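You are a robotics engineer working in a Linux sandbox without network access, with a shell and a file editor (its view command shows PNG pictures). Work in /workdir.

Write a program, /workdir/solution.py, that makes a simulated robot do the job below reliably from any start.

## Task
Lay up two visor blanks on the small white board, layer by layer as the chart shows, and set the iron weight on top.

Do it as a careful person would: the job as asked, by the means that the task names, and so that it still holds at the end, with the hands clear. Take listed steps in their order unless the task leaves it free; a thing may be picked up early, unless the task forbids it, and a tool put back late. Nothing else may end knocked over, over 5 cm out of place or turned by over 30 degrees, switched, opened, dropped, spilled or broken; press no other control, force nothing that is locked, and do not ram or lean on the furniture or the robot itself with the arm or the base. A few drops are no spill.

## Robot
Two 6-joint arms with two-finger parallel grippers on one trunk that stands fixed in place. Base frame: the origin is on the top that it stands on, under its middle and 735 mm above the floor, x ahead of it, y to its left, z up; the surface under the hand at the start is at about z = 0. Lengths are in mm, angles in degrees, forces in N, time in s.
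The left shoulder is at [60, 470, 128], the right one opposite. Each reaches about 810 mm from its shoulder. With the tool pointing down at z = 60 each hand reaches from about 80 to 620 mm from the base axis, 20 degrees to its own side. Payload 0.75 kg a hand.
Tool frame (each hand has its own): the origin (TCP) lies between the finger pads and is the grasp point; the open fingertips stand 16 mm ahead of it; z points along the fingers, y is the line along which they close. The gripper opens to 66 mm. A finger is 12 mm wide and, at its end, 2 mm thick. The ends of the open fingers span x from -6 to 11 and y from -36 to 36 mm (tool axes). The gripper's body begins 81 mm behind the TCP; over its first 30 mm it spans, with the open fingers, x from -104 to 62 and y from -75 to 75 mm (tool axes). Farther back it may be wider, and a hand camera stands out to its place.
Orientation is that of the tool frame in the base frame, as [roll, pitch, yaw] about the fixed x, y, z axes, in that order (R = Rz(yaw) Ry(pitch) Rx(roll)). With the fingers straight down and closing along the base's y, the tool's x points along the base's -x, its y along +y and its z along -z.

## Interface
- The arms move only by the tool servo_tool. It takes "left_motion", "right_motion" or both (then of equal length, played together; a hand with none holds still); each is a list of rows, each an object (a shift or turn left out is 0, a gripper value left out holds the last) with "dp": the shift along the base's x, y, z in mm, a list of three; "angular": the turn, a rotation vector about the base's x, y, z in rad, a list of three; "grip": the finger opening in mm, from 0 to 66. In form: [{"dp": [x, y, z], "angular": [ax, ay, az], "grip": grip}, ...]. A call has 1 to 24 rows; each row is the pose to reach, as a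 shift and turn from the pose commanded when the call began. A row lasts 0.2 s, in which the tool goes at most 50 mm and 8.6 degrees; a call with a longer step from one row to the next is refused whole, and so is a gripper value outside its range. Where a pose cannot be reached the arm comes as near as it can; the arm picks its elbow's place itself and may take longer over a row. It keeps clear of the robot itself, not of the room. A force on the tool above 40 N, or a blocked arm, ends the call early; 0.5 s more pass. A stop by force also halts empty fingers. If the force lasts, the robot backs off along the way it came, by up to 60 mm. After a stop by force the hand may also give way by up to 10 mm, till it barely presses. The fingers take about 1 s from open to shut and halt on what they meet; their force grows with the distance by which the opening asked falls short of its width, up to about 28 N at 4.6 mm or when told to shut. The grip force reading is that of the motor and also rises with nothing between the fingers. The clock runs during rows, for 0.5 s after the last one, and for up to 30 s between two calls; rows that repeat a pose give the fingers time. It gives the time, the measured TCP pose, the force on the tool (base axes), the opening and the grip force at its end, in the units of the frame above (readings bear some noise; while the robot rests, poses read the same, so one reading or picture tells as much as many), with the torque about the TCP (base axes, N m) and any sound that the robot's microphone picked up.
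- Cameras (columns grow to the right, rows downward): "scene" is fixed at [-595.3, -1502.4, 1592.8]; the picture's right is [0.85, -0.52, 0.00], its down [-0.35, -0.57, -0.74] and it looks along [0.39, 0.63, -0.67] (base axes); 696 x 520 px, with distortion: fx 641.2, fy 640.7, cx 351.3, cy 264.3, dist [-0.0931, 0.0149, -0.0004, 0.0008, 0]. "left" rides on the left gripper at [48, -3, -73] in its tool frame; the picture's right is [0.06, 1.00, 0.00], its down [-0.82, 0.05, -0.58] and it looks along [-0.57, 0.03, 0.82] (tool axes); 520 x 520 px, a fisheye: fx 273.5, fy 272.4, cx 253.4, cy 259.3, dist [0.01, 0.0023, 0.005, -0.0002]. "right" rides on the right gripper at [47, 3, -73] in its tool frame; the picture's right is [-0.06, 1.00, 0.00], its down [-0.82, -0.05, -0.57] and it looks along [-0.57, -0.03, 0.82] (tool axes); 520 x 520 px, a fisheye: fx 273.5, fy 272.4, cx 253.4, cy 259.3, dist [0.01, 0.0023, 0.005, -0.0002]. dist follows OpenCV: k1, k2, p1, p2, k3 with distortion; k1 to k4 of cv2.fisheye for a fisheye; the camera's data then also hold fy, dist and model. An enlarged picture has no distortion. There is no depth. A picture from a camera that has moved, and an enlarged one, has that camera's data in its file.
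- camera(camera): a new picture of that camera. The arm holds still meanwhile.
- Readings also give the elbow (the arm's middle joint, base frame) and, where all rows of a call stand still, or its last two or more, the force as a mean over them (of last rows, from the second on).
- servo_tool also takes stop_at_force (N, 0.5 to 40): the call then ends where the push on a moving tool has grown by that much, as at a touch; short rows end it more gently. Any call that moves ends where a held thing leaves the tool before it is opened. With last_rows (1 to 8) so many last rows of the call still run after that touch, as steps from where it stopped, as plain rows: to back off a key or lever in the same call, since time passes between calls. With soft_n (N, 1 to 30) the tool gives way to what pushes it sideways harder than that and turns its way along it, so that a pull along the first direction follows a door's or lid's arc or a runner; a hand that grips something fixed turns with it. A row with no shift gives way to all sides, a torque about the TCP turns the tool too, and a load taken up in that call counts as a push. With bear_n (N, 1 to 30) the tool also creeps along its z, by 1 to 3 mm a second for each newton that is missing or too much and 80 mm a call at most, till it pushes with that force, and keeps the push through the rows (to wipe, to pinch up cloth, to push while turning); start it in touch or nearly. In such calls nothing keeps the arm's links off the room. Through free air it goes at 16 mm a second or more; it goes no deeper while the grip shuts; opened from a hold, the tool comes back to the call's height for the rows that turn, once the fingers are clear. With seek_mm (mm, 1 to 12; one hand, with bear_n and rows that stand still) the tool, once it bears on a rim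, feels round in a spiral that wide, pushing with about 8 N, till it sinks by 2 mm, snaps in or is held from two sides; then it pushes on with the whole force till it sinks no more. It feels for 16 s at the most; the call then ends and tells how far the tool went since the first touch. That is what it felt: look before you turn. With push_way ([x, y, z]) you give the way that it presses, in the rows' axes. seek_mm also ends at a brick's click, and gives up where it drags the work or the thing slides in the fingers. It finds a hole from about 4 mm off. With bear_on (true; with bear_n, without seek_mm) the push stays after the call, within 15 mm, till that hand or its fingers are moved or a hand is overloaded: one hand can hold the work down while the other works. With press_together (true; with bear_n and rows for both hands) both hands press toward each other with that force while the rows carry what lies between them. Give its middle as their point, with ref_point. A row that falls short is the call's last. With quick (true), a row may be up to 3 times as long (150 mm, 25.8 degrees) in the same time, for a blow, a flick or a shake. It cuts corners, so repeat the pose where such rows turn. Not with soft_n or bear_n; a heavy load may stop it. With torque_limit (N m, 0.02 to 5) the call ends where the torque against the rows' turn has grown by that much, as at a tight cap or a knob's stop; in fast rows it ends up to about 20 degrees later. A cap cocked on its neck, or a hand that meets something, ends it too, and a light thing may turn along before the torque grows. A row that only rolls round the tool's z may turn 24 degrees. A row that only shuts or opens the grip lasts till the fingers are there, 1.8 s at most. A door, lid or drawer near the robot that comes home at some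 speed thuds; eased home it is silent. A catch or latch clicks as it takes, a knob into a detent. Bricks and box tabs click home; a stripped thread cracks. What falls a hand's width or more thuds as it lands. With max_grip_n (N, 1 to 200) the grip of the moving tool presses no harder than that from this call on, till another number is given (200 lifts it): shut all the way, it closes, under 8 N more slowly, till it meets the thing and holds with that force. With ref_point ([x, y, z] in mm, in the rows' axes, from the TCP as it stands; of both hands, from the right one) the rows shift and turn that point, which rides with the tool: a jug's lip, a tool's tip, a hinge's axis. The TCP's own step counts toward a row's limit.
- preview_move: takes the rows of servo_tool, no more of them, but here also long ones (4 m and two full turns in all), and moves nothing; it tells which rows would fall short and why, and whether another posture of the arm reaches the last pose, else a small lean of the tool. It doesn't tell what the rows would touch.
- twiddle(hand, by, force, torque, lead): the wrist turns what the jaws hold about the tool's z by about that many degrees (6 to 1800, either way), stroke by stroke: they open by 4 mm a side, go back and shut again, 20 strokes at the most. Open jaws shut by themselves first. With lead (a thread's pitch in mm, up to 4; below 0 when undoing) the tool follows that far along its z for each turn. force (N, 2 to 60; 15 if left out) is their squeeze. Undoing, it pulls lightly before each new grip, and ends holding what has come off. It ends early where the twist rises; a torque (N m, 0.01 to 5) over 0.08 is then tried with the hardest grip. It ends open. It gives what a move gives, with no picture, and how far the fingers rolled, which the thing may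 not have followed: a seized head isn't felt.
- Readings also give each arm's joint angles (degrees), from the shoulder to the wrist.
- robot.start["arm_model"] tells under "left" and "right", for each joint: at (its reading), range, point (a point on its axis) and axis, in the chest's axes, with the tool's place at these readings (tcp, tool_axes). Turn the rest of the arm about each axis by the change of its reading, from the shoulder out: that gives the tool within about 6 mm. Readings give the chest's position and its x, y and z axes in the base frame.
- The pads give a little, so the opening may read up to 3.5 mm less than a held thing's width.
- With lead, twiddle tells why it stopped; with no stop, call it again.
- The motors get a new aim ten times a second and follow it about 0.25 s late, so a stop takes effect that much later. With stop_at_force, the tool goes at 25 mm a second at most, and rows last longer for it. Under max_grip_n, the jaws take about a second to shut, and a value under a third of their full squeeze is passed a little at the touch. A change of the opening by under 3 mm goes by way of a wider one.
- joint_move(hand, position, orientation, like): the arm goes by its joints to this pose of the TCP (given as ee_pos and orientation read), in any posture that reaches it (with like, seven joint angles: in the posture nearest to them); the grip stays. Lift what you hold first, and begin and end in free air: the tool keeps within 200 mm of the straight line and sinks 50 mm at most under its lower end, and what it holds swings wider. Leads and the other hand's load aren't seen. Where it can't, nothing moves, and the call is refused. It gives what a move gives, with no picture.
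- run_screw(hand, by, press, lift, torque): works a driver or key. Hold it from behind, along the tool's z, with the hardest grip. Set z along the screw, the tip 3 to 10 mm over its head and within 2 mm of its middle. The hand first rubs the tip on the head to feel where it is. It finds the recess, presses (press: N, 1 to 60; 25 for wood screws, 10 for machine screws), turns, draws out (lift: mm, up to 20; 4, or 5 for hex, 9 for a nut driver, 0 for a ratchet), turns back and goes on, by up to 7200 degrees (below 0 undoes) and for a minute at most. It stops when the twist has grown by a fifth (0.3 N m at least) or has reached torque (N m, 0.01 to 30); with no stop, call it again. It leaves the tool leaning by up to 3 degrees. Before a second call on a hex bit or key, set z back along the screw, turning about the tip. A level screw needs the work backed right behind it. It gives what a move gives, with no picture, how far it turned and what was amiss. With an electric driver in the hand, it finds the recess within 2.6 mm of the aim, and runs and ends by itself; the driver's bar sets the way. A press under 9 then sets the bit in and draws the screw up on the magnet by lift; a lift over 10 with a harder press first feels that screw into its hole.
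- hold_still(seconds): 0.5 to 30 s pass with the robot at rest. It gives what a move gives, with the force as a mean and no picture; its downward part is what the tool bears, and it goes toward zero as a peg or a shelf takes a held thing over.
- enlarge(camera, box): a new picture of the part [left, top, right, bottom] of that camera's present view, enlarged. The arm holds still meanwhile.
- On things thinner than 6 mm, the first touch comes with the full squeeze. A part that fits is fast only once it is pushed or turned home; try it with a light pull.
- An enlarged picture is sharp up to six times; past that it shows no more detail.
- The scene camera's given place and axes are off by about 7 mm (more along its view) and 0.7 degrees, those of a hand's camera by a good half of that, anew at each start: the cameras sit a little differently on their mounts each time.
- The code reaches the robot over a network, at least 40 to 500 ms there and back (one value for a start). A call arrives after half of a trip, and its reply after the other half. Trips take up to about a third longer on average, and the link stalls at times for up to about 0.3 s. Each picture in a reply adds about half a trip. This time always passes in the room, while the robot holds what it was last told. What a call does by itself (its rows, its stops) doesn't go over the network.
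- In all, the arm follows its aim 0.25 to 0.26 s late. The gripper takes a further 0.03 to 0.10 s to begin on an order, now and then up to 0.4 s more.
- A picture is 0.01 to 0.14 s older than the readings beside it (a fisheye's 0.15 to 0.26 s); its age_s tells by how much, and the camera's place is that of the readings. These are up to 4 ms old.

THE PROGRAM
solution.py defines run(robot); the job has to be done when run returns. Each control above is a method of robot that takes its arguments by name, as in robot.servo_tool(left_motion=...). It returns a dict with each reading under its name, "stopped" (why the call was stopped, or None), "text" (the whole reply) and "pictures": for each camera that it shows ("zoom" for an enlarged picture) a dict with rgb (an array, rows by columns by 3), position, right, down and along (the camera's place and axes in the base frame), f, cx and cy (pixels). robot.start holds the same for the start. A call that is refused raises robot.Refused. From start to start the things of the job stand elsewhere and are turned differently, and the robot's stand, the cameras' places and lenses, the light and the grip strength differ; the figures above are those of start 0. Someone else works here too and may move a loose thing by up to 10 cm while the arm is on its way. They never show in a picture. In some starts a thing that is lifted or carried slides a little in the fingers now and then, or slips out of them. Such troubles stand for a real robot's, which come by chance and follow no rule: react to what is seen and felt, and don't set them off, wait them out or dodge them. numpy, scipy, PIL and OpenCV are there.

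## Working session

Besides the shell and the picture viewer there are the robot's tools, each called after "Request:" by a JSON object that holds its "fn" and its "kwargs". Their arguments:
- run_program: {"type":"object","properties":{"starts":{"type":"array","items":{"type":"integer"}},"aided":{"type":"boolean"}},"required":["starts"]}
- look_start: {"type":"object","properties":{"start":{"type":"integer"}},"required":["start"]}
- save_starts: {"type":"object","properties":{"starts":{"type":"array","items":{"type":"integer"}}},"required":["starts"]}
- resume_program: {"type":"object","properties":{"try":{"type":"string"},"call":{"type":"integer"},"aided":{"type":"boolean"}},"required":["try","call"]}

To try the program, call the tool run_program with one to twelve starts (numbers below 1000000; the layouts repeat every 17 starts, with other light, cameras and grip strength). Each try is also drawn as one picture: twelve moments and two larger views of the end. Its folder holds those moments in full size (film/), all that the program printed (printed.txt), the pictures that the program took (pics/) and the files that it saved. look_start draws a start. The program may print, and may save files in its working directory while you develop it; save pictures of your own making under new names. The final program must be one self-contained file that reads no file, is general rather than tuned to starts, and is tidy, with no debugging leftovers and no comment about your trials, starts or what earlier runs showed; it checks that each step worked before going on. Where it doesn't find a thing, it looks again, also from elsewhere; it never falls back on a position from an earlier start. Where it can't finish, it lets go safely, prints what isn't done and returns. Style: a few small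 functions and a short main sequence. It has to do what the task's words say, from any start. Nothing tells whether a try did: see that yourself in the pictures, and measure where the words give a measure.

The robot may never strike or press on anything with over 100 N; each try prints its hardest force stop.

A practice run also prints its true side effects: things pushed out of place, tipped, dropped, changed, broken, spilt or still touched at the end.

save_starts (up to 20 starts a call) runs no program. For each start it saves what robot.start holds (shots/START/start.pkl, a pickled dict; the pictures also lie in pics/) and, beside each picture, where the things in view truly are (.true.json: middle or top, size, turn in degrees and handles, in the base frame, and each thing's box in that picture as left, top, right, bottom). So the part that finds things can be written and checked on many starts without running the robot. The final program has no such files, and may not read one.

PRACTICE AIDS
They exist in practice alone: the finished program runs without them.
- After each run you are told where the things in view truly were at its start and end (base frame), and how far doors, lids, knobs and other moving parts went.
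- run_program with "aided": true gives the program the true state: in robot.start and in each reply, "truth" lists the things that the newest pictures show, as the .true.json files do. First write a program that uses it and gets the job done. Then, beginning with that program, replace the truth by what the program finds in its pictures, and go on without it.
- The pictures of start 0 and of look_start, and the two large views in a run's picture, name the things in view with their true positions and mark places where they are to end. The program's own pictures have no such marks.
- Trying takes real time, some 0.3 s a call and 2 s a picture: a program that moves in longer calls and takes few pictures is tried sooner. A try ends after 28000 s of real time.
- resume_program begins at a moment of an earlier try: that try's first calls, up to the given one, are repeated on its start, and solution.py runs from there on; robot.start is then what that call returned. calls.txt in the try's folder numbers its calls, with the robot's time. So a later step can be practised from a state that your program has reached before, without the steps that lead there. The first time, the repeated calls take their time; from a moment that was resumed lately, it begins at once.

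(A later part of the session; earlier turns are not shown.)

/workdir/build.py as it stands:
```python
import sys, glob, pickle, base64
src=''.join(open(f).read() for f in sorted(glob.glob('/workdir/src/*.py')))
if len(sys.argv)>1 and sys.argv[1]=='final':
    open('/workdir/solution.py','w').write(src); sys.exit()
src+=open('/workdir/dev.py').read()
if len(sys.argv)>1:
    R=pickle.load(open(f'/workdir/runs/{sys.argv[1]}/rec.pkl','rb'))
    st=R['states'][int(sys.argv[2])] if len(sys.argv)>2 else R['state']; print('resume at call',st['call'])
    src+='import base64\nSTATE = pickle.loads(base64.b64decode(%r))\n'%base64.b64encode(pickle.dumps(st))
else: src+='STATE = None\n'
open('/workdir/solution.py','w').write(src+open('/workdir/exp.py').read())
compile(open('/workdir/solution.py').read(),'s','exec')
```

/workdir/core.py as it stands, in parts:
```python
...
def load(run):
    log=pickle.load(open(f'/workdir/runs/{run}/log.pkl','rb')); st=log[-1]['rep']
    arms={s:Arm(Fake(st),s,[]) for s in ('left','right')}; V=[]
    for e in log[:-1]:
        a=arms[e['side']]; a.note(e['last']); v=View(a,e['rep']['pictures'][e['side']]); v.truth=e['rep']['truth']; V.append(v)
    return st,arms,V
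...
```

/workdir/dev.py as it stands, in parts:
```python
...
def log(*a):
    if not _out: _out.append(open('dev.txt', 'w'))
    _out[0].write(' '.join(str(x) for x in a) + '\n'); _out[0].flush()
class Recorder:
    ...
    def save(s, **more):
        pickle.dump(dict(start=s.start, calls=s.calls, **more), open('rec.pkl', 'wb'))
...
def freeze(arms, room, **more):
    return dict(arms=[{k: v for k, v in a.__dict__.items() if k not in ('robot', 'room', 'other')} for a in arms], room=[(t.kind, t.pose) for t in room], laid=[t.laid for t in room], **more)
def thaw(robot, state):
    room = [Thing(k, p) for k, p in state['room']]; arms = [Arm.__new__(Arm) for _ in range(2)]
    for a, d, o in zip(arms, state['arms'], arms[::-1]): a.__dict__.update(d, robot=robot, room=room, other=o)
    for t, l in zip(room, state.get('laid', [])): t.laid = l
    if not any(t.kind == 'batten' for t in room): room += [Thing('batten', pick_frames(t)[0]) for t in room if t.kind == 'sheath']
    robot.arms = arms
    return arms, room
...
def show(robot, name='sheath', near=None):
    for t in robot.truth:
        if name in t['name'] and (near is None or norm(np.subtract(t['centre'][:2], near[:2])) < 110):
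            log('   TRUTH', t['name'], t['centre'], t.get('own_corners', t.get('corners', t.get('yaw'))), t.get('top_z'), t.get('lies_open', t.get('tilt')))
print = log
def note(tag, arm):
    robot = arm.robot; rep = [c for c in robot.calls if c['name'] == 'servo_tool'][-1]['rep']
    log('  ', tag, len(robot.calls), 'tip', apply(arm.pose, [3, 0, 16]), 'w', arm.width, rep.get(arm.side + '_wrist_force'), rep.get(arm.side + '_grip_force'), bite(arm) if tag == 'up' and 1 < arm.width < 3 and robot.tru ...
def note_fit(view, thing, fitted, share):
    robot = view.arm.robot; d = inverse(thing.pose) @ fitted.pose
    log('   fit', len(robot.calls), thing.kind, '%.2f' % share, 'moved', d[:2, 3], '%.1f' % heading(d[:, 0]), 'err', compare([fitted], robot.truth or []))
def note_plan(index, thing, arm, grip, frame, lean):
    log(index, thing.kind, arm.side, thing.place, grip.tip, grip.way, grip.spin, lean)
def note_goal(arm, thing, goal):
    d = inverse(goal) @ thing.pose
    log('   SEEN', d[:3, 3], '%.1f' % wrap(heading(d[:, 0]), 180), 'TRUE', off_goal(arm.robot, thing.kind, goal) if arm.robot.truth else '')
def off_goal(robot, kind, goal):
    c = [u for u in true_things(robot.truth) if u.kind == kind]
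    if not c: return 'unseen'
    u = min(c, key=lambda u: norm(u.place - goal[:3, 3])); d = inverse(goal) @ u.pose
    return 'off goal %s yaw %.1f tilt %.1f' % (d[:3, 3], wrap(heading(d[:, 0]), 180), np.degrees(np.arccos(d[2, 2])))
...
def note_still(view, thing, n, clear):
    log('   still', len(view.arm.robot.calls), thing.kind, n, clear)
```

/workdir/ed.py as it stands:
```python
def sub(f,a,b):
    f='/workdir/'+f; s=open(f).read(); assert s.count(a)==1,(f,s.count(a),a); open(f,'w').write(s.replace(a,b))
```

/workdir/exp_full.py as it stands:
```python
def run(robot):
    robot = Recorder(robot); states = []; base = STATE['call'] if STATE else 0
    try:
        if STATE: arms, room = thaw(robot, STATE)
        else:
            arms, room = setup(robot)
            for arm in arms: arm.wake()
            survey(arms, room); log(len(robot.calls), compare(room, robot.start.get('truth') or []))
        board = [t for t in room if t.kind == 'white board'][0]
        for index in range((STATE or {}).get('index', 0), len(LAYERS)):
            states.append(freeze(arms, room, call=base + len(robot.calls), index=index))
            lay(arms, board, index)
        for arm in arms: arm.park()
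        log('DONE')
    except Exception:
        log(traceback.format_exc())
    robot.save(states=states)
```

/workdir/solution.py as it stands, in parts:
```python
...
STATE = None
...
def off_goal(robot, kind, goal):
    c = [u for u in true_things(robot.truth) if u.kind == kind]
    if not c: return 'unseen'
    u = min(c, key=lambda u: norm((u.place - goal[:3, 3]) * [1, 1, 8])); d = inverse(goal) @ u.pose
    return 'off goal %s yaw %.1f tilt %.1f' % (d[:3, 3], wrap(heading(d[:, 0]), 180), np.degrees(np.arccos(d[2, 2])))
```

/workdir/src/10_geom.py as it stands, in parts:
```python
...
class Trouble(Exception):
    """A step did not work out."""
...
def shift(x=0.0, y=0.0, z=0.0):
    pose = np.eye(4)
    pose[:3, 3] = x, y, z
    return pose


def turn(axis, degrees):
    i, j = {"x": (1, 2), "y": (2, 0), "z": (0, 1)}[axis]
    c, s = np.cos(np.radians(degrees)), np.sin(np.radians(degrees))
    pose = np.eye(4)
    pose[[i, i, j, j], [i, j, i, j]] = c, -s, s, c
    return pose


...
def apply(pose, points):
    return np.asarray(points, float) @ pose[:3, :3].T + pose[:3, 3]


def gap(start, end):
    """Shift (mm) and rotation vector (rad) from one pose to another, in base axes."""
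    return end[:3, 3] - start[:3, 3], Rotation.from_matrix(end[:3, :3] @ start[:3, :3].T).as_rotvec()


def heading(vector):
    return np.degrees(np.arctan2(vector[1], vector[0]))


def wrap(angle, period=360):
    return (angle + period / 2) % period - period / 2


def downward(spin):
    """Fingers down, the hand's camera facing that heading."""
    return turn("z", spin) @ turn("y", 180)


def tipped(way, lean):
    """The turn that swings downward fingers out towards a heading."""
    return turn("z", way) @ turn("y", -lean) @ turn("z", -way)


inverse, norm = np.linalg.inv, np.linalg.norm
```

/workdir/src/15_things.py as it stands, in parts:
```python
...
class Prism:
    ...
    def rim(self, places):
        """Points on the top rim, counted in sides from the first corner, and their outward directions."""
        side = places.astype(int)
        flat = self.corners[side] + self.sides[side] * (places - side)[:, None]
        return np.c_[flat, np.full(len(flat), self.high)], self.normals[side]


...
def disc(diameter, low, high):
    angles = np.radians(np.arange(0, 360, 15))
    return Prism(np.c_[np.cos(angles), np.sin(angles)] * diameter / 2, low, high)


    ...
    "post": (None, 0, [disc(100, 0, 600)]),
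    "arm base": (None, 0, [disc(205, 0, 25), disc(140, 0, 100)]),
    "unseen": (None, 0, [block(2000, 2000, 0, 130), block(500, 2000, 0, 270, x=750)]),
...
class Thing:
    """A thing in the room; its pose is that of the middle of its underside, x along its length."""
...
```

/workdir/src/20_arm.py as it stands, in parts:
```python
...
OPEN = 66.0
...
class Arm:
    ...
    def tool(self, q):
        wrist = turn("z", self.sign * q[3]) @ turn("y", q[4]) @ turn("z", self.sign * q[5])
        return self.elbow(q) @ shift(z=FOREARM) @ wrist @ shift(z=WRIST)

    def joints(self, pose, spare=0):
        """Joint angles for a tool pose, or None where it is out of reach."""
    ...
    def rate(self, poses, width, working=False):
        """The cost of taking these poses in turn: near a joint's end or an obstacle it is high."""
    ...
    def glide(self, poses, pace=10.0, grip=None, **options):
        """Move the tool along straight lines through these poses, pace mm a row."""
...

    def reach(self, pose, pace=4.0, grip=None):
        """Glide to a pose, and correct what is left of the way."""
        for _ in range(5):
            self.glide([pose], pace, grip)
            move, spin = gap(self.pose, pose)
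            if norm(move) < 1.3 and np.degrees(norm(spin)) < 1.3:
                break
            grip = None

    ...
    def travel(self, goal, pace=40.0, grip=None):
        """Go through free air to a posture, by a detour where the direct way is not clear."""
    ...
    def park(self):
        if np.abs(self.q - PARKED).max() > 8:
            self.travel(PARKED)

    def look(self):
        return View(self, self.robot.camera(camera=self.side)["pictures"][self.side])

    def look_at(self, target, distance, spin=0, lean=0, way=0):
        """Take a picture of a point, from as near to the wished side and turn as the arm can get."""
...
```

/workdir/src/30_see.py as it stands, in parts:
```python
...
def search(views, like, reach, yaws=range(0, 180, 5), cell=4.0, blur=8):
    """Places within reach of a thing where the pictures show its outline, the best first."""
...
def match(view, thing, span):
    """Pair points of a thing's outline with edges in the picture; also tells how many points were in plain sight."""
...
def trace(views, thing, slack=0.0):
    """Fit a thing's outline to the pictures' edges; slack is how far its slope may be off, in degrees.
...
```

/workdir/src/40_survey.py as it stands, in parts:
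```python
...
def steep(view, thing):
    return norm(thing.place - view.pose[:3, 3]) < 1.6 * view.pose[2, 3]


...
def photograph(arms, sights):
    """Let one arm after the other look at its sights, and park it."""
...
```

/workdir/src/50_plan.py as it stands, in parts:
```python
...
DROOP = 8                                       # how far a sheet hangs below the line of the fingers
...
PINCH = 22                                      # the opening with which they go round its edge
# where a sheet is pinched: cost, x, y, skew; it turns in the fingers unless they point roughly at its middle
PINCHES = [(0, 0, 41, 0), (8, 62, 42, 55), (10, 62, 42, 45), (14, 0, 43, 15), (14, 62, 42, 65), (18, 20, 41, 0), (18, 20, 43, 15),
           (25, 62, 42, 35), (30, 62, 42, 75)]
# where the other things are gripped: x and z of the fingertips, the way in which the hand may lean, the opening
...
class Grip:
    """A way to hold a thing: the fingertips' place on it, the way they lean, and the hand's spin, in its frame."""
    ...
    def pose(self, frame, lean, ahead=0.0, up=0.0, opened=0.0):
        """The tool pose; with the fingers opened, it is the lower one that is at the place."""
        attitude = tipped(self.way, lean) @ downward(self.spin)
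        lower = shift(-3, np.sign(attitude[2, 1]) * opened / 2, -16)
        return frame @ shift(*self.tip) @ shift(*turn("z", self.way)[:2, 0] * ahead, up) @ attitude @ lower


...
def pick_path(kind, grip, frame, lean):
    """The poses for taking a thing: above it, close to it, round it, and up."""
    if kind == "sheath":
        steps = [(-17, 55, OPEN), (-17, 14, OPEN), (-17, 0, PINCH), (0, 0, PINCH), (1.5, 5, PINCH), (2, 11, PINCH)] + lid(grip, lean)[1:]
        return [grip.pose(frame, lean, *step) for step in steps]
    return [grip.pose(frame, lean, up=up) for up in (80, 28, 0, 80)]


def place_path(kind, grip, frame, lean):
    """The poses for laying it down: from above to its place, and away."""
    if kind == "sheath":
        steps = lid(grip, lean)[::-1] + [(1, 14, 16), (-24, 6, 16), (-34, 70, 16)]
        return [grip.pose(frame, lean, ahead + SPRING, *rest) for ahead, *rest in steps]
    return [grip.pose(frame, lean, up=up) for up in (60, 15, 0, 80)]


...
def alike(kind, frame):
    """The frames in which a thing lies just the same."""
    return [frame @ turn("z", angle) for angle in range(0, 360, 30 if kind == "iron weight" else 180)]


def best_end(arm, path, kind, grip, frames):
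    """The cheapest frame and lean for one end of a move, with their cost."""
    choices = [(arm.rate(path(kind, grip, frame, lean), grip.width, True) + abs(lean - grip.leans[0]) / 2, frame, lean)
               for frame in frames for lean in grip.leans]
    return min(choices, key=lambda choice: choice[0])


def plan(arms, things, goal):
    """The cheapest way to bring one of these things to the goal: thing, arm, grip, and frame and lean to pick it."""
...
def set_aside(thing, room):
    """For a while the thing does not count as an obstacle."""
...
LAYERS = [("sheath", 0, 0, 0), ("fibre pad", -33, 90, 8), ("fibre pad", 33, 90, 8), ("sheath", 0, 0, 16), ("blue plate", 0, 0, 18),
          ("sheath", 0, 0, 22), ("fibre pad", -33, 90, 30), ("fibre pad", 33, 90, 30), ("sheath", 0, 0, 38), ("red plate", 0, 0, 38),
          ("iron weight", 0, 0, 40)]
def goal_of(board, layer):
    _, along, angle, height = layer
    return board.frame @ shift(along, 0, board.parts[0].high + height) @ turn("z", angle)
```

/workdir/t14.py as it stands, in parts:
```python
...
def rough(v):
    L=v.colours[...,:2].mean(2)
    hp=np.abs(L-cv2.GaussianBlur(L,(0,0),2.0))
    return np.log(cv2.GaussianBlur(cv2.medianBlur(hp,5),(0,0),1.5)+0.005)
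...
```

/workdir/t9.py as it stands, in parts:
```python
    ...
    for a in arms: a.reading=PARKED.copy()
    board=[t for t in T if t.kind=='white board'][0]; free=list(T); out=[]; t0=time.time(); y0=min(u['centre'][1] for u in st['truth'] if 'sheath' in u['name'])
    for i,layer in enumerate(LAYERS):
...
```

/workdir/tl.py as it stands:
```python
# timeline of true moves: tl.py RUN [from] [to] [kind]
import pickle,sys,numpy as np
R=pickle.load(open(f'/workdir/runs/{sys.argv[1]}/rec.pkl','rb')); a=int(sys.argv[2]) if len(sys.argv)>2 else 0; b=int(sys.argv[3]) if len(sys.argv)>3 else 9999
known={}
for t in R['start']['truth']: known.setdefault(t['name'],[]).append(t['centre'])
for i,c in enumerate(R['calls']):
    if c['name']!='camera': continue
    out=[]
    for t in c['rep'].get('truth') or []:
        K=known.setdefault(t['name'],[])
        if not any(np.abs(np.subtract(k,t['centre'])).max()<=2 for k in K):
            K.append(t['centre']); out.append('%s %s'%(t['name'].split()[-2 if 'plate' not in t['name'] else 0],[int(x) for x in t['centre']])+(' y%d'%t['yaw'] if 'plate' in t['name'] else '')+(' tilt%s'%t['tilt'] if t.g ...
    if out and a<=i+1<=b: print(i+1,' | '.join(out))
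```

```bash
cd /workdir && python3 - <<'E'
from ed import sub
sub('src/50_plan.py','''(25, 62, 42, 35), (30, 62, 42, 75)]''','''(25, 62, 42, 35)]''')
E
cat > src/60_do.py <<'E'


# ---------------------------------------------------------------- handling

def refit(view, thing):
    """Bring a thing's place up to date from a picture; tells whether it was there."""
    fitted, share, _ = trace([view], thing)
    note_fit(view, thing, fitted, share)
    if share > 0.45:
        thing.pose = fitted.pose
    return share > 0.45


def find(arm, thing, goal):
    """Look for a thing where it should be, then around there from other sides, then all over the table."""
    others = [other for other in arm.room if other.kind == thing.kind and other is not thing]
    views = [arm.look_at(thing.place, 250)]
    if views[0] and refit(views[0], thing):
        return
    for reach, sights in ((170, [(*thing.place, 330, 0, 25, way) for way in (90, -90)]), (620, None)):
        views += [arm.look_at(np.array(sight[:3]), *sight[3:]) for sight in sights] if sights else photograph([arm, arm.other], overview)
        views = [view for view in views if view]
        roughs = [rough for z in (0, 16, goal[2, 3]) for rough in search(views, Thing(thing.kind, shift(*thing.place[:2], z)), reach)[:5]
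                  if all(norm(rough.place - other.place) > 20 for other in others)]
        traced = [trace([view for view in views if steep(view, rough)], rough, 6) for rough in roughs]
        fitted, share, _ = max(traced, key=lambda found: found[1], default=(None, 0, None))
        if share > 0.5:
            thing.pose = fitted.pose
            return
    raise Trouble("the %s cannot be found" % thing.kind)


def take(arm, thing, grip, frame, lean):
    """Grip a thing, after a close look at it, and lift it."""
    above, near = pick_path(thing.kind, grip, frame, lean)[:2]
    arm.travel(arm.joints(above), grip=OPEN)
    arm.glide([near])
    frame = inverse(thing.pose) @ frame
    if not refit(arm.look(), thing):
        raise Trouble("the %s has been moved" % thing.kind)
    frame = thing.pose @ frame
    path = pick_path(thing.kind, grip, frame, lean)[2:]
    arm.reach(path.pop(0), grip=grip.width)
    if thing.kind == "sheath":                  # the lower finger only ever moves forward, so that the edge stays on it
        arm.reach(path.pop(0))
        note("under", arm)
        arm.glide([path.pop(0)], 1.8)
        arm.glide([path.pop(0)], 1.0, grip=0)
        held = inverse(grip.pose(frame, 90 + DROOP)) @ frame
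    else:
        note("down", arm)
        held = inverse(arm.pose) @ frame
    arm.grip(SQUASHED if thing.kind == "fibre pad" else 0, 8)
    note("shut", arm)
    if arm.width < 1:
        raise Trouble("the %s was missed" % thing.kind)
    body = thing.parts[0]
    arm.load = np.c_[apply(held, body.rim(np.arange(8) / 8 * len(body.corners))[0]), np.full(8, 5)]
    arm.glide(path, 8)
    note("up", arm)


def put(arm, thing, grip, goal):
    """Bring the held thing to its goal and let go."""
    _, frame, lean = best_end(arm, place_path, thing.kind, grip, alike(thing.kind, goal))
    path = place_path(thing.kind, grip, frame, lean)
    arm.travel(arm.joints(path[0]), 30)
    arm.glide(path[1:3 if thing.kind == "sheath" else 2], 7)
    arm.reach(path[3 if thing.kind == "sheath" else 2])
    note("set", arm)
    thing.pose, arm.load = frame, arm.load[:0]
    if thing.kind == "sheath":
        arm.glide([path[4]], 1.5, grip=16)
        arm.glide([path[5]], 3)
    else:
        arm.grip(grip.width, 6)
    arm.glide(path[-1:])


def slide(arms, sheet, goal):
    """Draw a sheet to a goal with two fingertips pressed on it; returns the arm that did it."""
    goal = shift(*goal[:2, 3], sheet.place[2]) @ turn("z", sheet.yaw + wrap(heading(goal[:, 0]) - sheet.yaw, 180))
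    steps = ((sheet.frame, 80), (sheet.frame, 22), (goal, 18), (goal, 80))
    choices = [(arm, [frame @ shift(z=up) @ downward(spin) for frame, up in steps]) for arm in arms for spin in (90, -90)]
    with set_aside(sheet, arms[0].room):
        arm, path = min(choices, key=lambda choice: choice[0].rate(choice[1], 50, True))
        arm.travel(arm.joints(path[0]), grip=50)
        arm.reach(path[1], 8)
        arm.grip(50, 6, bear_n=4)
        note("press", arm)
        path[2][2, 3] = arm.pose[2, 3]
        arm.reach(path[2], 5, bear_n=4)
        note("drawn", arm)
        arm.glide([shift(z=60) @ arm.pose])
    sheet.pose = sheet.put(*goal[:2, 3], heading(goal[:, 0])).pose
    return arm


def free_places(sheets, room):
    """Pairs of a sheet and a place on its batten from which another one has been taken."""
    return [(sheet, batten.pose) for sheet in sheets for batten in room
            if batten.kind == "batten" and abs(apply(inverse(sheet.frame), batten.place)[1]) < 25
            and all(norm(other.place - batten.place) > 100 for other in room if other.kind == "sheath")]


def back_off(arm, thing):
    """Open the hand and draw it back; a thing that it had lifted is to be sought below."""
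    if len(arm.load):
        thing.pose = shift(*apply(arm.pose, arm.load[:, :3]).mean(0)[:2]) @ turn("z", thing.yaw)
    arm.load = arm.load[:0]
    arm.grip(max(arm.width, PINCH))
    for step in (arm.pose @ shift(z=-20), shift(z=50) @ arm.pose @ shift(z=-20)):
        with contextlib.suppress(Trouble):
            arm.glide([step], 6)


def bring(arms, things, goal):
    """Move one of these things towards the goal; returns it, and the arm that moved it."""
    kind, room = things[0].kind, arms[0].room
    if kind == "sheath" and things[0].place[2] > 12:
        return things[0], slide(arms, things[0], goal)
    chosen = plan(arms, things, goal)
    if chosen is None and kind == "sheath":     # where the chart is in the hand's way, the sheet goes along its batten first
        for sheet, place in free_places(things, room)[:1]:
            return sheet, slide(arms, sheet, place)
    if chosen is None:
        raise Trouble("no %s can be brought to the board" % kind)
    thing, arm, grip, frame, lean = chosen
    note_plan(0, *chosen)
    with set_aside(thing, room):
        try:
            take(arm, thing, grip, frame, lean)
            put(arm, thing, grip, goal)
        except Trouble as trouble:
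            print("Trying again:", trouble)
            back_off(arm, thing)
    return thing, arm


def lies_at(thing, goal):
    """Whether a thing is near enough to its goal; a pad's ragged edge is seen less exactly."""
    off, within = inverse(goal) @ thing.pose, 15 if thing.kind == "fibre pad" else 9
    return norm(off[:2, 3]) < within and (thing.kind == "iron weight" or abs(wrap(heading(off[:, 0]), 180)) < within)


def lay(arms, board, layer):
    """Lay one layer of the chart, and make sure that it lies right."""
    things, goal = [thing for thing in arms[0].room if thing.kind == layer[0] and not thing.laid], goal_of(board, layer)
    for _ in range(7):
        for arm in arms:
            arm.park()
        thing, arm = bring(arms, things, goal)
        find(arm, thing, goal)
        note_goal(arm, thing, goal)
        if lies_at(thing, goal):
            thing.laid = True
            return
        things = [thing]
    raise Trouble("the %s does not come to lie right" % layer[0])
E
python3 - <<'E'
from ed import sub
sub('src/50_plan.py','''# where a sheet is pinched''','''SQUASHED = 12                                   # the opening at which they hold a pad
# where a sheet is pinched''')
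sub('src/20_arm.py','''def reach(self, pose, pace=4.0, grip=None):''','''def reach(self, pose, pace=4.0, grip=None, **options):''')
sub('src/20_arm.py','''self.glide([pose], pace, grip)
''','''self.glide([pose], pace, grip, **options)
''')
sub('dev.py','''    u = min(c, key=lambda u: norm(u.place - goal[:3, 3])); d''','''    u = min(c, key=lambda u: norm((u.place - goal[:3, 3]) * [1, 1, 8])); d''')
sub('exp_full.py','lay(arms, board, index)','log("LAYER", index); lay(arms, board, LAYERS[index])')
E
cat > exp.py <<'E'
def run(robot):
    robot = Recorder(robot); states = []
    try:
        arms, room = thaw(robot, STATE); L, R = arms
        board = [t for t in room if t.kind == 'white board'][0]
        # keep-out round the base
        for way, lean, spin in ((60, 0, 0), (60, 0, 90), (60, 0, 180), (20, 0, 0), (20, 0, 90), (60, 30, 0), (60, -30, 0), (60, 30, 90)):
            rows = []
            for r in range(220, 89, -10):
                P = shift(*R.shoulder[:2], 40) @ turn('z', way) @ shift(r) @ tipped(spin, lean) @ downward(spin)
                rows.append(dict(zip(('dp', 'angular'), (p.tolist() for p in gap(R.tool(R.aim), P)))))
            log(way, lean, spin, robot.preview_move(right_motion=rows)['text'][:200].replace(chr(10), ' '))
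        for index in range(4):
            log('LAYER', index); states.append(freeze(arms, room, call=STATE['call'] + len(robot.calls), index=index))
            lay(arms, board, LAYERS[index])
            if index in (0, 3):
                sheet = [t for t in room if t.kind == 'sheath' and t.laid][-1]; goal = goal_of(board, LAYERS[index])
                for g in (goal @ shift(12, -10) @ turn('z', 8), goal):
                    for a in arms: a.park()
                    a = slide(arms, sheet, g); find(a, sheet, g); note_goal(a, sheet, g); show(robot, 'pad', near=board.place)
        for a in arms: a.park()
        sheet = min((t for t in room if t.kind == 'sheath' and not t.laid), key=lambda t: t.place[1] - t.place[0])
        for s, g in free_places([sheet], room):
            a = slide(arms, s, g); find(a, s, g); note_goal(a, s, g)
        for a in arms: a.park()
        P = board.frame @ shift(0, 95, 22); P = shift(*P[:3, 3]) @ downward(0)
        a = min(arms, key=lambda a: norm(a.shoulder - P[:3, 3])); a.travel(a.joints(shift(z=80) @ P), grip=0); a.reach(P)
        with contextlib.suppress(Trouble): a.glide([shift(*board.pose[:3, 1] * -30) @ P], 2, stop_at_force=25)
        note('pushed', a); a.glide([shift(z=80) @ P]); a.look_at(board.place, 250); show(robot, 'board')
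    except Exception:
        log(traceback.format_exc())
    robot.save(states=states)
E
python3 t9.py s 15; python3 build.py 011_start3
```

```text
15 [198.  12.] 28 s:L58(0,1 x62 k-45 /38) s:L44(0,0 x0 k0 /45) s:L52(1,1 x0 k0 /38) SLIDE s:L48(1,1 x0 k0 /38) 4s
resume at call 74
```

Request:
{"fn": "resume_program", "kwargs": {"try": "011_start3", "call": 74, "aided": true}}

```text
start 3: the program ran to its end; ended at 269 s after 38 calls; force stops 1, the hardest at 40 N; side effects: lay ply is still touched; picture: runs/022_start3/film.png
truly, at the start (base frame, mm): sheath piece middle [255.0, 195.0, 7.0], its own corners [[305.0, 126.0, 12.0], [305.0, 265.0, 12.0], [207.0, 266.0, 1.0], [206.0, 124.0, 1.0]], 100% lying open; sheath piece middle [255.0, 365.0, 7.0], its own corners [[305.0, 295.0, 12.0], [304.0, 435.0, 12.0], [205.0, 435.0, 1.0], [204.0, 294.0, 1.0]], 100% lying open; sheath piece middle [395.0, 195.0, 7.0], its own corners [[445.0, 124.0, 12.0], [443.0, 264.0, 12.0], [346.0, 264.0, 1.0], [346.0, 125.0, 1.0]], 100% lying open; sheath piece middle [395.0, 365.0, 7.0], its own corners [[445.0, 295.0, 12.0], [444.0, 434.0, 12.0], [344.0, 436.0, 1.0], [344.0, 295.0, 1.0]], 100% lying open; fibre pad middle [430.0, 60.0, 7.0]; fibre pad middle [430.0, -35.0, 7.0]; fibre pad middle [430.0, -130.0, 7.0]; fibre pad middle [405.0, -226.0, 7.0]; blue parting plate middle [130.0, -252.0, 11.0], turned -55.0 degrees; red press plate middle [463.0, -356.0, 13.0], turned -18.0 degrees; iron weight middle [259.0, -508.0, 23.0], turned -70.0 degrees; small white board middle [193.0, -16.0, 8.0], turned -161.0 degrees; layer chart middle [621.0, -24.0, 133.0], turned -88.0 degrees
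truly, at the end (base frame, mm): sheath piece middle [255.0, 195.0, 7.0], its own corners [[305.0, 126.0, 12.0], [305.0, 265.0, 12.0], [207.0, 266.0, 1.0], [206.0, 124.0, 1.0]], 100% lying open; sheath piece middle [188.0, -17.0, 17.0], its own corners [[240.0, 51.0, 17.0], [106.0, 10.0, 17.0], [137.0, -83.0, 17.0], [271.0, -46.0, 17.0]], 100% lying open; sheath piece middle [395.0, 195.0, 7.0], its own corners [[445.0, 124.0, 12.0], [443.0, 264.0, 12.0], [346.0, 264.0, 1.0], [346.0, 125.0, 1.0]], 100% lying open; sheath piece middle [395.0, 365.0, 7.0], its own corners [[445.0, 295.0, 12.0], [444.0, 434.0, 12.0], [344.0, 436.0, 1.0], [344.0, 295.0, 1.0]], 100% lying open; fibre pad middle [430.0, 60.0, 7.0]; fibre pad middle [430.0, -35.0, 7.0]; fibre pad middle [430.0, -130.0, 7.0]; fibre pad middle [405.0, -226.0, 7.0]; blue parting plate middle [130.0, -252.0, 11.0], turned -55.0 degrees; red press plate middle [463.0, -356.0, 13.0], turned -18.0 degrees; iron weight middle [259.0, -508.0, 23.0], turned -70.0 degrees; small white board middle [193.0, -16.0, 8.0], turned -161.0 degrees; layer chart middle [621.0, -24.0, 133.0], turned -88.0 degrees
```

```bash
cd /workdir; cat $(ls -d runs/* | tail -1)/dev.txt | cut -c1-250
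```

```text
60 0 0 right hand would fall short: row 10, 11, 12, 13, 14 (row 10: the arm would meet the robot's body; short by 5.0 mm and 0.0 degrees; no clear posture reaches the last pose from here)
60 0 90 right hand would fall short: row 7, 8, 9, 10, 11, 12, 13, 14 (row 7: the arm would meet the robot's body; short by 13.0 mm and 0.0 degrees; no clear posture reaches the last pose from here)
60 0 180 right hand would fall short: row 1, 2, 3, 4, 5, 6, 7, 8, 9, 10, 11, 12, 13, 14 (row 1: joint 6 at its end (1 is at the shoulder); short by 9.0 mm and 3.0 degrees; no clear posture reaches the last pos
20 0 0 right hand would fall short: row 10, 11, 12, 13, 14 (row 10: the arm would meet the robot's body; short by 4.0 mm and 0.0 degrees; no clear posture reaches the last pose from here)
20 0 90 right hand would fall short: row 6, 7, 8, 9, 10, 11, 12, 13, 14 (row 6: the arm would meet the robot's body; short by 6.0 mm and 0.0 degrees; no clear posture reaches the last pose from here)
60 30 0 right hand would fall short: row 3, 4, 5, 6, 7, 8, 9, 10, 11, 12, 13, 14 (row 3: the arm would meet the robot's body; short by 9.0 mm and 0.0 degrees; no clear posture reaches the last pose from here)
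60 -30 0 right hand would fall short: row 11, 12, 13, 14 (row 11: the arm would meet the robot's body; short by 9.0 mm and 0.0 degrees; no clear posture reaches the last pose from here)
60 30 90 right hand would fall short: row 7, 8, 9, 10, 11, 12, 13, 14 (row 7: the arm would meet the robot's body; short by 13.0 mm and 0.0 degrees; no clear posture reaches the last pose from here)
LAYER 0
0 sheath left [257.6 364.3   5.9] (62, 42, 2) -135 -45 38
   fit 12 sheath 0.98 moved [-0.5  1. ] -0.0 err sheath [ 2.  -0.9  0.3] 0.0
   under 14 tip [291.8 307.4   8.8] w 22.0 [7.6, -6.3, -2.7] 0.1 
   shut 17 tip [290.2 309.7  20.6] w 1.9 [2.4, -1.0, -4.1] 32.4 
   up 19 tip [244.4 357.9 185.5] w 1.9 [0.2, 0.3, -6.3] 31.8 [ 5. 10.  7.] c[232.0, 389.0, 121.0]
   set 24 tip [236.1  40.9  34.2] w 1.6 [1.8, -2.3, 3.9] 32.0 
   fit 29 sheath 0.95 moved [-4.8 -0.6] -1.9 err sheath [-0.2 -0.5 -0. ] 0.3
   SEEN [-4.8 -0.6 -0. ] -1.9 TRUE off goal [-4.5 -0.1  0. ] yaw -2.2 tilt 0.0
   !! call 38 stopped in row 6 (right hand): the force on the tool passed its limit at 40 N (the readings are from after the stop); the commanded pose is now the measured one t: 268.8
Traceback (most recent call last):
  File "solution.py", line 1059, in run
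    a = slide(arms, sheet, g); find(a, sheet, g); note_goal(a, sheet, g); show(robot, 'pad', near=board.place)
  File "solution.py", line 871, in slide
    arm.grip(50, 6, bear_n=4)
    ~~~~~~~~^^^^^^^^^^^^^^^^^
  File "solution.py", line 317, in grip
    self.play([self.aim] * rows, width, **options)
    ~~~~~~~~~^^^^^^^^^^^^^^^^^^^^^^^^^^^^^^^^^^^^^
  File "solution.py", line 282, in play
    raise Trouble(reply["stopped"] or "the %s arm fell short" % self.side)
<run_path>.Trouble: stopped in row 6 (right hand): the force on the tool passed its limit at 40 N (the readings are from after the stop); the commanded pose is now the measured one
```

```bash
cd /workdir && cat > cl.py <<'E'
# list calls: cl.py RUN from to
import pickle,sys,numpy as np
R=pickle.load(open(f'/workdir/runs/{sys.argv[1]}/rec.pkl','rb'))
for i in range(int(sys.argv[2])-1,min(int(sys.argv[3]),len(R['calls']))):
    c=R['calls'][i]; kw=c['kw']; r=c['rep']
    if c['name']!='servo_tool': print(i+1,c['name']); continue
    s='left' if 'left_motion' in kw else 'right'; rows=kw[s+'_motion']
    print(i+1,s[0],len(rows),np.round(rows[-1]['dp'],1),rows[-1].get('grip'),{k:v for k,v in kw.items() if 'motion' not in k},'->',r['t'],r[s+'_ee_pos'],r[s+'_wrist_force'],r[s+'_grip_width'],r[s+'_grip_force'],(r['stopped'] or '')[:40])
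E
python3 cl.py 022_start3 30 38; grep -n "pressed\|half\|shut" runs/015_start3/dev.txt | cut -c1-150
```

```text
30 l 24 [143.3 474.1  83.8] None {} -> 254.1 [351.2, 442.0, 271.8] [7.5, -1.6, 5.9] 65.7 0.1 
31 l 4 [-68.8  29.8  45. ] None {} -> 255.6 [281.1, 472.5, 319.9] [5.2, -0.8, 6.4] 65.7 0.1 
32 r 23 [ -91.9  448.4 -227. ] 50.0 {} -> 260.9 [186.4, -21.1, 92.5] [-3.4, -11.7, -0.5] 49.9 0.1 
33 r 7 [ -0.8  -0.2 -57. ] None {} -> 263.1 [185.6, -17.9, 39.5] [0.7, 3.1, 3.3] 49.9 0.0 
34 r 1 [3.3 2.4 1.9] None {} -> 264.0 [185.7, -17.1, 38.3] [-1.1, -0.2, 2.9] 49.9 0.0 
35 r 1 [ 2.5 -0.1  5.1] None {} -> 264.9 [188.1, -19.0, 40.4] [-3.9, -10.9, -1.3] 49.9 0.0 
36 r 1 [-4.   2.9 -0.2] None {} -> 266.0 [187.0, -16.3, 40.7] [-0.7, -3.7, 2.5] 49.9 0.1 
37 r 1 [-1.1 -3.1 -1.2] None {} -> 266.9 [185.8, -17.1, 37.5] [2.2, 6.5, 1.4] 49.9 0.1 
38 r 6 [0. 0. 0.] 50.0 {'bear_n': 4} -> 268.8 [186.2, -16.2, 36.6] [-0.2, -3.6, 0.8] 49.9 0.0 stopped in row 6 (right hand): the force
1:pressed [191.3 -23.   18.7] 60.5 [1.3, -1.5, 8.2]
13:half [190.2 -24.3  19.2] 46.2 [1.4, -2.1, 3.5]
15:shut [190.3 -27.4  18.7] 3.4 [2.4, -5.5, 8.2]
21:pressed [195.  -22.8  18.7] 60.1 [0.0, 3.4, 12.0]
33:half [196.3 -24.8  19.1] 37.8 [1.2, -3.4, 4.6]
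```

```bash
cd /workdir && python3 - <<'E'
from ed import sub
f='src/60_do.py'
sub(f,'''        arm.reach(path[1], 8)
        arm.grip(50, 6, bear_n=4)
        note("press", arm)
        path[2][2, 3] = arm.pose[2, 3]
        arm.reach(path[2], 5, bear_n=4)
''','''        arm.glide([path[1]], 8)
        with contextlib.suppress(Trouble):
            arm.glide([shift(z=-14) @ arm.pose], 0.7, stop_at_force=6)
        note("press", arm)
        arm.glide([goal @ inverse(sheet.frame) @ arm.pose], 4, bear_n=3)
''')
sub('src/20_arm.py','''def reach(self, pose, pace=4.0, grip=None, **options):''','''def reach(self, pose, pace=4.0, grip=None):''')
sub('src/20_arm.py','''self.glide([pose], pace, grip, **options)
''','''self.glide([pose], pace, grip)
''')
sub('src/15_things.py','[disc(205, 0, 25), disc(140, 0, 100)]','[disc(205, 0, 25), disc(190, 0, 160)]')
s=open('/workdir/exp.py').read(); a=s.index('        # keep-out'); b=s.index('        for index in range(4)'); open('/workdir/exp.py','w').write(s[:a]+s[b:])
E
python3 build.py 011_start3
```

```text
resume at call 74
```

Request:
{"fn": "resume_program", "kwargs": {"try": "011_start3", "call": 74, "aided": true}}

```text
start 3: the program ran to its end; ended at 394 s after 81 calls; force stops 0; side effects: lay ply is still touched; picture: runs/023_start3/film.png
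truly, at the start (base frame, mm): sheath piece middle [255.0, 195.0, 7.0], its own corners [[305.0, 126.0, 12.0], [305.0, 265.0, 12.0], [207.0, 266.0, 1.0], [206.0, 124.0, 1.0]], 100% lying open; sheath piece middle [255.0, 365.0, 7.0], its own corners [[305.0, 295.0, 12.0], [304.0, 435.0, 12.0], [205.0, 435.0, 1.0], [204.0, 294.0, 1.0]], 100% lying open; sheath piece middle [395.0, 195.0, 7.0], its own corners [[445.0, 124.0, 12.0], [443.0, 264.0, 12.0], [346.0, 264.0, 1.0], [346.0, 125.0, 1.0]], 100% lying open; sheath piece middle [395.0, 365.0, 7.0], its own corners [[445.0, 295.0, 12.0], [444.0, 434.0, 12.0], [344.0, 436.0, 1.0], [344.0, 295.0, 1.0]], 100% lying open; fibre pad middle [430.0, 60.0, 7.0]; fibre pad middle [430.0, -35.0, 7.0]; fibre pad middle [430.0, -130.0, 7.0]; fibre pad middle [405.0, -226.0, 7.0]; blue parting plate middle [130.0, -252.0, 11.0], turned -55.0 degrees; red press plate middle [463.0, -356.0, 13.0], turned -18.0 degrees; iron weight middle [259.0, -508.0, 23.0], turned -70.0 degrees; small white board middle [193.0, -16.0, 8.0], turned -161.0 degrees; layer chart middle [621.0, -24.0, 133.0], turned -88.0 degrees
truly, at the end (base frame, mm): sheath piece middle [255.0, 195.0, 7.0], its own corners [[305.0, 126.0, 12.0], [305.0, 265.0, 12.0], [207.0, 266.0, 1.0], [206.0, 124.0, 1.0]], 100% lying open; sheath piece middle [287.0, 484.0, 301.0], its own corners [[219.0, 536.0, 308.0], [260.0, 406.0, 276.0], [354.0, 434.0, 289.0], [316.0, 564.0, 322.0]], 100% lying open; sheath piece middle [395.0, 195.0, 7.0], its own corners [[445.0, 124.0, 12.0], [443.0, 264.0, 12.0], [346.0, 264.0, 1.0], [346.0, 125.0, 1.0]], 100% lying open; sheath piece middle [395.0, 365.0, 7.0], its own corners [[445.0, 295.0, 12.0], [444.0, 434.0, 12.0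], [344.0, 436.0, 1.0], [344.0, 295.0, 1.0]], 100% lying open; fibre pad middle [430.0, 60.0, 7.0]; fibre pad middle [430.0, -35.0, 7.0]; fibre pad middle [430.0, -130.0, 7.0]; fibre pad middle [405.0, -226.0, 7.0]; blue parting plate middle [130.0, -252.0, 11.0], turned -55.0 degrees; red press plate middle [463.0, -356.0, 13.0], turned -18.0 degrees; iron weight middle [259.0, -508.0, 23.0], turned -70.0 degrees; small white board middle [193.0, -15.0, 8.0], turned -161.0 degrees
```

```bash
cd /workdir; cat $(ls -d runs/* | tail -1)/dev.txt | cut -c1-200
```

```text
LAYER 0
0 sheath left [257.6 364.3   5.9] (62, 42, 2) -135 -45 38
   fit 4 sheath 1.00 moved [0.1 1.8] 0.0 err sheath [ 1.3 -0.3  0.3] 0.1
   under 6 tip [292.1 307.7   8.8] w 22.0 [8.0, -6.8, -2.0] 0.1 
   shut 9 tip [291.2 308.4  21.2] w 1.9 [2.6, -1.6, -3.8] 32.4 
   up 11 tip [242.2 361.2 184.1] w 1.9 [0.2, 0.4, -6.2] 31.8 [ 7. 11.  6.] c[231.0, 392.0, 120.0]
   set 16 tip [235.3  40.2  34.4] w 1.6 [1.8, -2.4, 3.9] 32.0 
   fit 21 sheath 0.95 moved [-3.8 -0.8] -1.7 err sheath [ 0.1  0.3 -0. ] 0.2
   SEEN [-3.8 -0.8 -0. ] -1.7 TRUE off goal [-4.  -1.1  0. ] yaw -1.9 tilt 0.0
   !! call 26 stopped in row 11 (right hand): the force on the tool changed by as much as was asked; the commanded pose now lies on the row's line, as far along as the tool got t: 264.2
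   press 26 tip [190.4 -18.5  21.6] w 49.9 [-2.7, -6.7, 1.1] 0.1 
   drawn 27 tip [199.  -20.3  18.7] w 49.3 [-8.5, -11.4, 6.6] 0.0 
   fit 30 sheath 0.93 moved [-10.1 -15.8] -27.1 err sheath [-1.  -1.4 -0. ] 0.3
   SEEN [-10.1 -15.8  -0. ] -27.1 TRUE off goal [ -8.5 -15.    0. ] yaw -27.4 tilt 0.0
   !! call 35 stopped in row 11 (left hand): the force on the tool changed by as much as was asked; the commanded pose now lies on the row's line, as far along as the tool got t: 291.0
   press 35 tip [204.4 -36.6  16.6] w 50.5 [-0.6, 1.6, 0.2] 0.0 
   drawn 37 tip [194.2 -17.4  19.2] w 50.2 [6.3, -11.4, 6.7] 0.0 
   fit 40 sheath 0.30 moved [-6.4 -9.5] -4.6 err sheath [ -17.5    5.4 -149. ] 0.3
Traceback (most recent call last):
  File "solution.py", line 1052, in run
    a = slide(arms, sheet, g); find(a, sheet, g); note_goal(a, sheet, g); show(robot, 'pad', near=board.place)
                               ~~~~^^^^^^^^^^^^^
  File "solution.py", line 812, in find
    raise Trouble("the %s cannot be found" % thing.kind)
<run_path>.Trouble: the sheath cannot be found
```

```bash
cd /workdir && python3 cl.py 023_start3 24 40; python3 tl.py 023_start3; python3 t13.py 023_start3 21: 30: 40: 42: | tail -3
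```

```text
24 r 23 [ -90.9  448.5 -227. ] 50.0 {} -> 259.1 [185.9, -24.4, 91.6] [-4.1, -11.4, -1.1] 49.9 0.1 
25 r 7 [  0.3   3.3 -57.2] None {} -> 261.3 [187.9, -14.7, 39.2] [0.5, 2.3, 3.0] 49.9 0.0 
26 r 21 [  0.1   0.  -14. ] None {'stop_at_force': 6} -> 264.2 [187.6, -14.7, 39.3] [-2.7, -6.7, 1.1] 49.9 0.1 stopped in row 11 (right hand): the forc
27 r 14 [19.8 -4.1 -6.1] None {'bear_n': 3} -> 267.8 [195.7, -17.0, 36.5] [-8.5, -11.4, 6.6] 49.3 0.0 
28 r 7 [ 0.3  1.  76.7] None {} -> 269.9 [204.4, -19.6, 85.1] [-0.3, -0.5, -5.2] 49.9 0.0 
29 r 9 [ 1.6 16.8 83.9] 66.0 {} -> 272.5 [208.5, -1.6, 188.3] [-4.2, -14.4, -5.6] 66.0 0.0 
30 camera
31 r 23 [  68.5 -464.   131.2] None {} -> 278.3 [280.9, -463.3, 323.0] [6.2, 1.1, 6.0] 66.0 0.0 
32 l 24 [  -2.7 -468.3 -186.3] 50.0 {} -> 284.3 [274.9, 8.4, 127.5] [-5.6, 11.9, -3.1] 50.5 0.0 
33 l 4 [-66.7 -41.6 -40.6] 50.0 {} -> 285.8 [209.6, -32.2, 86.6] [-3.9, 13.2, -2.6] 50.5 0.1 
34 l 7 [ -3.9  -2.1 -52.3] None {} -> 288.0 [206.4, -37.3, 39.7] [1.7, -3.7, 3.7] 50.5 0.0 
35 l 21 [  0.   -0.1 -13.9] None {'stop_at_force': 6} -> 291.0 [206.1, -37.5, 33.6] [-0.6, 1.6, 0.2] 50.5 0.0 stopped in row 11 (left hand): the force
36 l 24 [-14.3  20.3   6.6] None {'bear_n': 3} -> 296.5 [198.0, -19.4, 35.2] [7.0, -15.9, 6.7] 50.2 0.0 
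37 l 3 [-1.5  2.7 -0. ] None {'bear_n': 3} -> 297.8 [197.1, -17.7, 35.3] [6.3, -11.4, 6.7] 50.2 0.0 
38 l 7 [ 0.5 -1.8 64.5] None {} -> 300.0 [191.0, -11.9, 79.3] [0.3, 2.1, -4.9] 50.5 0.1 
39 l 5 [ 11.4 -15.3  90.6] 66.0 {} -> 301.8 [200.1, -33.6, 188.8] [-5.7, 18.0, -6.6] 65.4 0.1 
40 camera
12 sheath [231, 392, 120]
21 sheath [189, -18, 17] | layer [621, -24, 133]
30 sheath [206, -38, 17]
40 sheath [207, -32, 170]
43 sheath [65, 101, 177]
46 sheath [294, 44, 221]
48 sheath [417, 246, 283]
50 sheath [397, 444, 294]
52 sheath [199, 483, 281]
55 sheath [201, 175, 283]
57 sheath [219, 144, 287]
59 sheath [212, 81, 281]
61 sheath [399, 208, 304]
63 sheath [358, 77, 245]
66 sheath [289, 484, 301]Traceback (most recent call last):
  File "/workdir/t13.py", line 15, in <module>
    n,k,*cue=a.split(':'); v=V[int(n)]; im=v.lens['rgb'][:,:,::-1].copy()
                             ~^^^^^^^^
KeyError: 42
```

```bash
cd /workdir && cat > src/60_do.py <<'E'


# ---------------------------------------------------------------- finding again

def refit(view, thing):
    """Bring a thing's place up to date from a picture; tells whether it was there."""
    fitted, share, _ = trace([view], thing)
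    note_fit(view, thing, fitted, share)
    if share > 0.45:
        thing.pose = fitted.pose
    return share > 0.45


def still_there(view, thing):
    """Whether the edges of a thing that are in sight show where they should."""
    (points, *_), clear = match(view, thing, 6)
    note_still(view, thing, len(points), clear)
    return len(points) >= 0.55 * clear


def find(arm, thing, heights=(0,)):
    """Look for a thing where it should be, then around there from other sides, then all over the table."""
    others = [other for other in arm.room if other.kind == thing.kind and other is not thing]
    views = [arm.look_at(thing.place, 250)]
    if views[0] and refit(views[0], thing):
        return
    for reach, sights in ((170, [(*thing.place, 330, 0, 25, way) for way in (90, -90)]), (620, None)):
        views += [arm.look_at(np.array(sight[:3]), *sight[3:]) for sight in sights] if sights else photograph([arm, arm.other], overview)
        views = [view for view in views if view]
        roughs = [rough for z in heights for rough in search(views, Thing(thing.kind, shift(*thing.place[:2], z)), reach)[:5]
                  if all(norm(rough.place - other.place) > 20 for other in others)]
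        traced = [trace([view for view in views if steep(view, rough)], rough, 6 * (len(heights) > 1)) for rough in roughs]
        fitted, share, _ = max(traced, key=lambda found: found[1], default=(None, 0, None))
        if share > 0.5:
            thing.pose = fitted.pose
            return
    raise Trouble("the %s cannot be found" % thing.kind)


def find_board(arm, board):
    """Find the board again; what has been laid on it has gone along."""
    before = board.pose
    find(arm, board)
    board.pose = min(alike(board.kind, board.pose), key=lambda pose: norm(pose[:3, 0] - before[:3, 0]))
    for thing in arm.room:
        if thing.laid:
            thing.pose = board.pose @ inverse(before) @ thing.pose
    arm.park()


# ---------------------------------------------------------------- handling

def take(arm, thing, grip, frame, lean):
    """Grip a thing, after a close look at it, and lift it."""
    above, near = pick_path(thing.kind, grip, frame, lean)[:2]
    arm.travel(arm.joints(above), grip=OPEN)
    arm.glide([near])
    frame = inverse(thing.pose) @ frame
    if not refit(arm.look(), thing):
        raise Trouble("the %s has been moved" % thing.kind)
    frame = thing.pose @ frame
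    path = pick_path(thing.kind, grip, frame, lean)[2:]
    arm.reach(path.pop(0), grip=grip.width)
    if thing.kind == "sheath":                  # the lower finger only ever moves forward, so that the edge stays on it
        arm.reach(path.pop(0))
        note("under", arm)
        arm.glide([path.pop(0)], 1.8)
        arm.glide([path.pop(0)], 1.0, grip=0)
        held = inverse(grip.pose(frame, 90 + DROOP)) @ frame
    else:
        note("down", arm)
        held = inverse(arm.pose) @ frame
    arm.grip(SQUASHED if thing.kind == "fibre pad" else 0, 8)
    note("shut", arm)
    if arm.width < 1:
        raise Trouble("the %s was missed" % thing.kind)
    body = thing.parts[0]
    arm.load = np.c_[apply(held, body.rim(np.arange(8) / 8 * len(body.corners))[0]), np.full(8, 5)]
    arm.glide(path, 8)
    note("up", arm)


def put(arm, thing, grip, board, layer):
    """Bring the held thing to its place on the board, if that still stands where it stood, and let go."""
    near = 3 if thing.kind == "sheath" else 1
    for sure in (False, True):
        _, frame, lean = best_end(arm, place_path, thing.kind, grip, alike(thing.kind, goal_of(board, layer)))
        path = place_path(thing.kind, grip, frame, lean)
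        arm.travel(arm.joints(path[0]), 30)
        arm.glide(path[1:near + 1], 7)
        if sure or still_there(arm.look(), board):
            break
        arm.glide(path[near - 1::-1], 7)
        arm.park()
        find_board(arm.other, board)
    arm.reach(path[3 if thing.kind == "sheath" else 2])
    note("set", arm)
    thing.pose, arm.load = frame, arm.load[:0]
    if thing.kind == "sheath":
        arm.glide([path[4]], 1.5, grip=16)
        arm.glide([path[5]], 3)
    else:
        arm.grip(grip.width, 6)
    arm.glide(path[-1:])


def push(arms, sheet, goal):
    """Push a sheet by an edge, along the axis on which it is farthest from its goal; returns the arm that did it."""
    way = 90 * round(heading(-apply(inverse(goal), sheet.place)) / 90)
    frame, half = goal @ turn("z", way), 50 if way % 180 else 70
    short = -apply(inverse(frame), sheet.place)[0]
    steps = ((-short - 14, 70), (-short - 14, 15), (-short - 14, 0), (0, 0), (-10, 3), (-10, 70))
    choices = [(arm, [Grip(0, (-half - 6, 0, 0), 0, spin, (0,), 28).pose(frame, 0, *step) for step in steps]) for arm in arms for spin in (0, 180)]
    with set_aside(sheet, arms[0].room):
        arm, path = min(choices, key=lambda choice: choice[0].rate([shift(z=12) @ pose for pose in choice[1]], 28, True))
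    arm.travel(arm.joints(path[0]), grip=28)
    arm.glide([path[1]])
    arm.reach(path[2])
    note("behind", arm)
    arm.glide(path[3:5], 5)
    note("pushed", arm)
    arm.glide(path[5:])
    sheet.pose = shift(*frame[:3, 0] * short) @ sheet.pose
    return arm


def free_places(sheets, room):
    """Pairs of a sheet and a place on its batten from which another one has been taken."""
    return [(sheet, batten.pose) for sheet in sheets for batten in room
            if batten.kind == "batten" and abs(apply(inverse(sheet.frame), batten.place)[1]) < 25
            and all(norm(other.place - batten.place) > 100 for other in room if other.kind == "sheath")]


def back_off(arm, thing):
    """Open the hand and draw it back; a thing that it had lifted is to be sought below."""
    if len(arm.load):
        thing.pose = shift(*apply(arm.pose, arm.load[:, :3]).mean(0)[:2]) @ turn("z", thing.yaw)
    arm.load = arm.load[:0]
    arm.grip(max(arm.width, PINCH))
    for step in (arm.pose @ shift(z=-20), shift(z=50) @ arm.pose @ shift(z=-20)):
        with contextlib.suppress(Trouble):
            arm.glide([step], 6)


def bring(arms, things, board, layer):
    """Move one of these things towards its place on the board; returns it, and the arm that moved it."""
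    kind, room, goal = layer[0], arms[0].room, goal_of(board, layer)
    if kind == "sheath" and things[0].place[2] > 12:
        return things[0], push(arms, things[0], goal)
    chosen = plan(arms, things, goal)
    if chosen is None and kind == "sheath":     # where the chart is in the hand's way, the sheet goes along its batten first
        for sheet, place in free_places(things, room)[:1]:
            return sheet, push(arms, sheet, place)
    if chosen is None:
        raise Trouble("no %s can be brought to the board" % kind)
    thing, arm, grip, frame, lean = chosen
    note_plan(0, *chosen)
    with set_aside(thing, room):
        try:
            take(arm, thing, grip, frame, lean)
            put(arm, thing, grip, board, layer)
        except Trouble as trouble:
            print("Trying again:", trouble)
            back_off(arm, thing)
    return thing, arm


def lies_at(thing, goal, within):
    """Whether a thing is within so many mm and degrees of its goal."""
    off = inverse(goal) @ thing.pose
    return norm(off[:2, 3]) < within and (thing.kind == "iron weight" or abs(wrap(heading(off[:, 0]), 180)) < within)


def lay(arms, board, layer):
    """Lay one layer of the chart, and make sure that it lies right."""
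    kind = layer[0]
    things = [thing for thing in arms[0].room if thing.kind == kind and not thing.laid]
    for attempt in range(7):
        for arm in arms:
            arm.park()
        thing, arm = bring(arms, things, board, layer)
        goal = goal_of(board, layer)
        find(arm, thing, (0, 16, goal[2, 3]))
        note_goal(arm, thing, goal)
        if lies_at(thing, goal, (15 if kind == "fibre pad" else 10) + attempt):     # a pad's ragged edge is seen less exactly
            thing.laid = True
            return
        things = [thing]
    raise Trouble("the %s does not come to lie right" % kind)
E
cat > exp.py <<'E'
def run(robot):
    robot = Recorder(robot); states = []
    try:
        arms, room = thaw(robot, STATE); L, R = arms
        board = [t for t in room if t.kind == 'white board'][0]
        for index in range(len(LAYERS)):
            log('LAYER', index); states.append(freeze(arms, room, call=STATE['call'] + len(robot.calls), index=index))
            lay(arms, board, LAYERS[index])
            if index in (0, 3, 5):
                sheet = [t for t in room if t.kind == 'sheath' and t.laid][-1]; goal = goal_of(board, LAYERS[index])
                for g in (goal @ shift(0, -12), goal):
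                    for a in arms: a.park()
                    a = push(arms, sheet, g); find(a, sheet); note_goal(a, sheet, g); show(robot, 'pad', near=board.place)
        for a in arms: a.park()
    except Exception:
        log(traceback.format_exc())
    robot.save(states=states)
E
sed -i "s/t\['centre'\], t.get('own_corners', t.get('corners', t.get('yaw'))), t.get('top_z'), t.get('lies_open', t.get('tilt')))/t['centre'])/" dev.py; python3 build.py 011_start3
```

```text
resume at call 74
```

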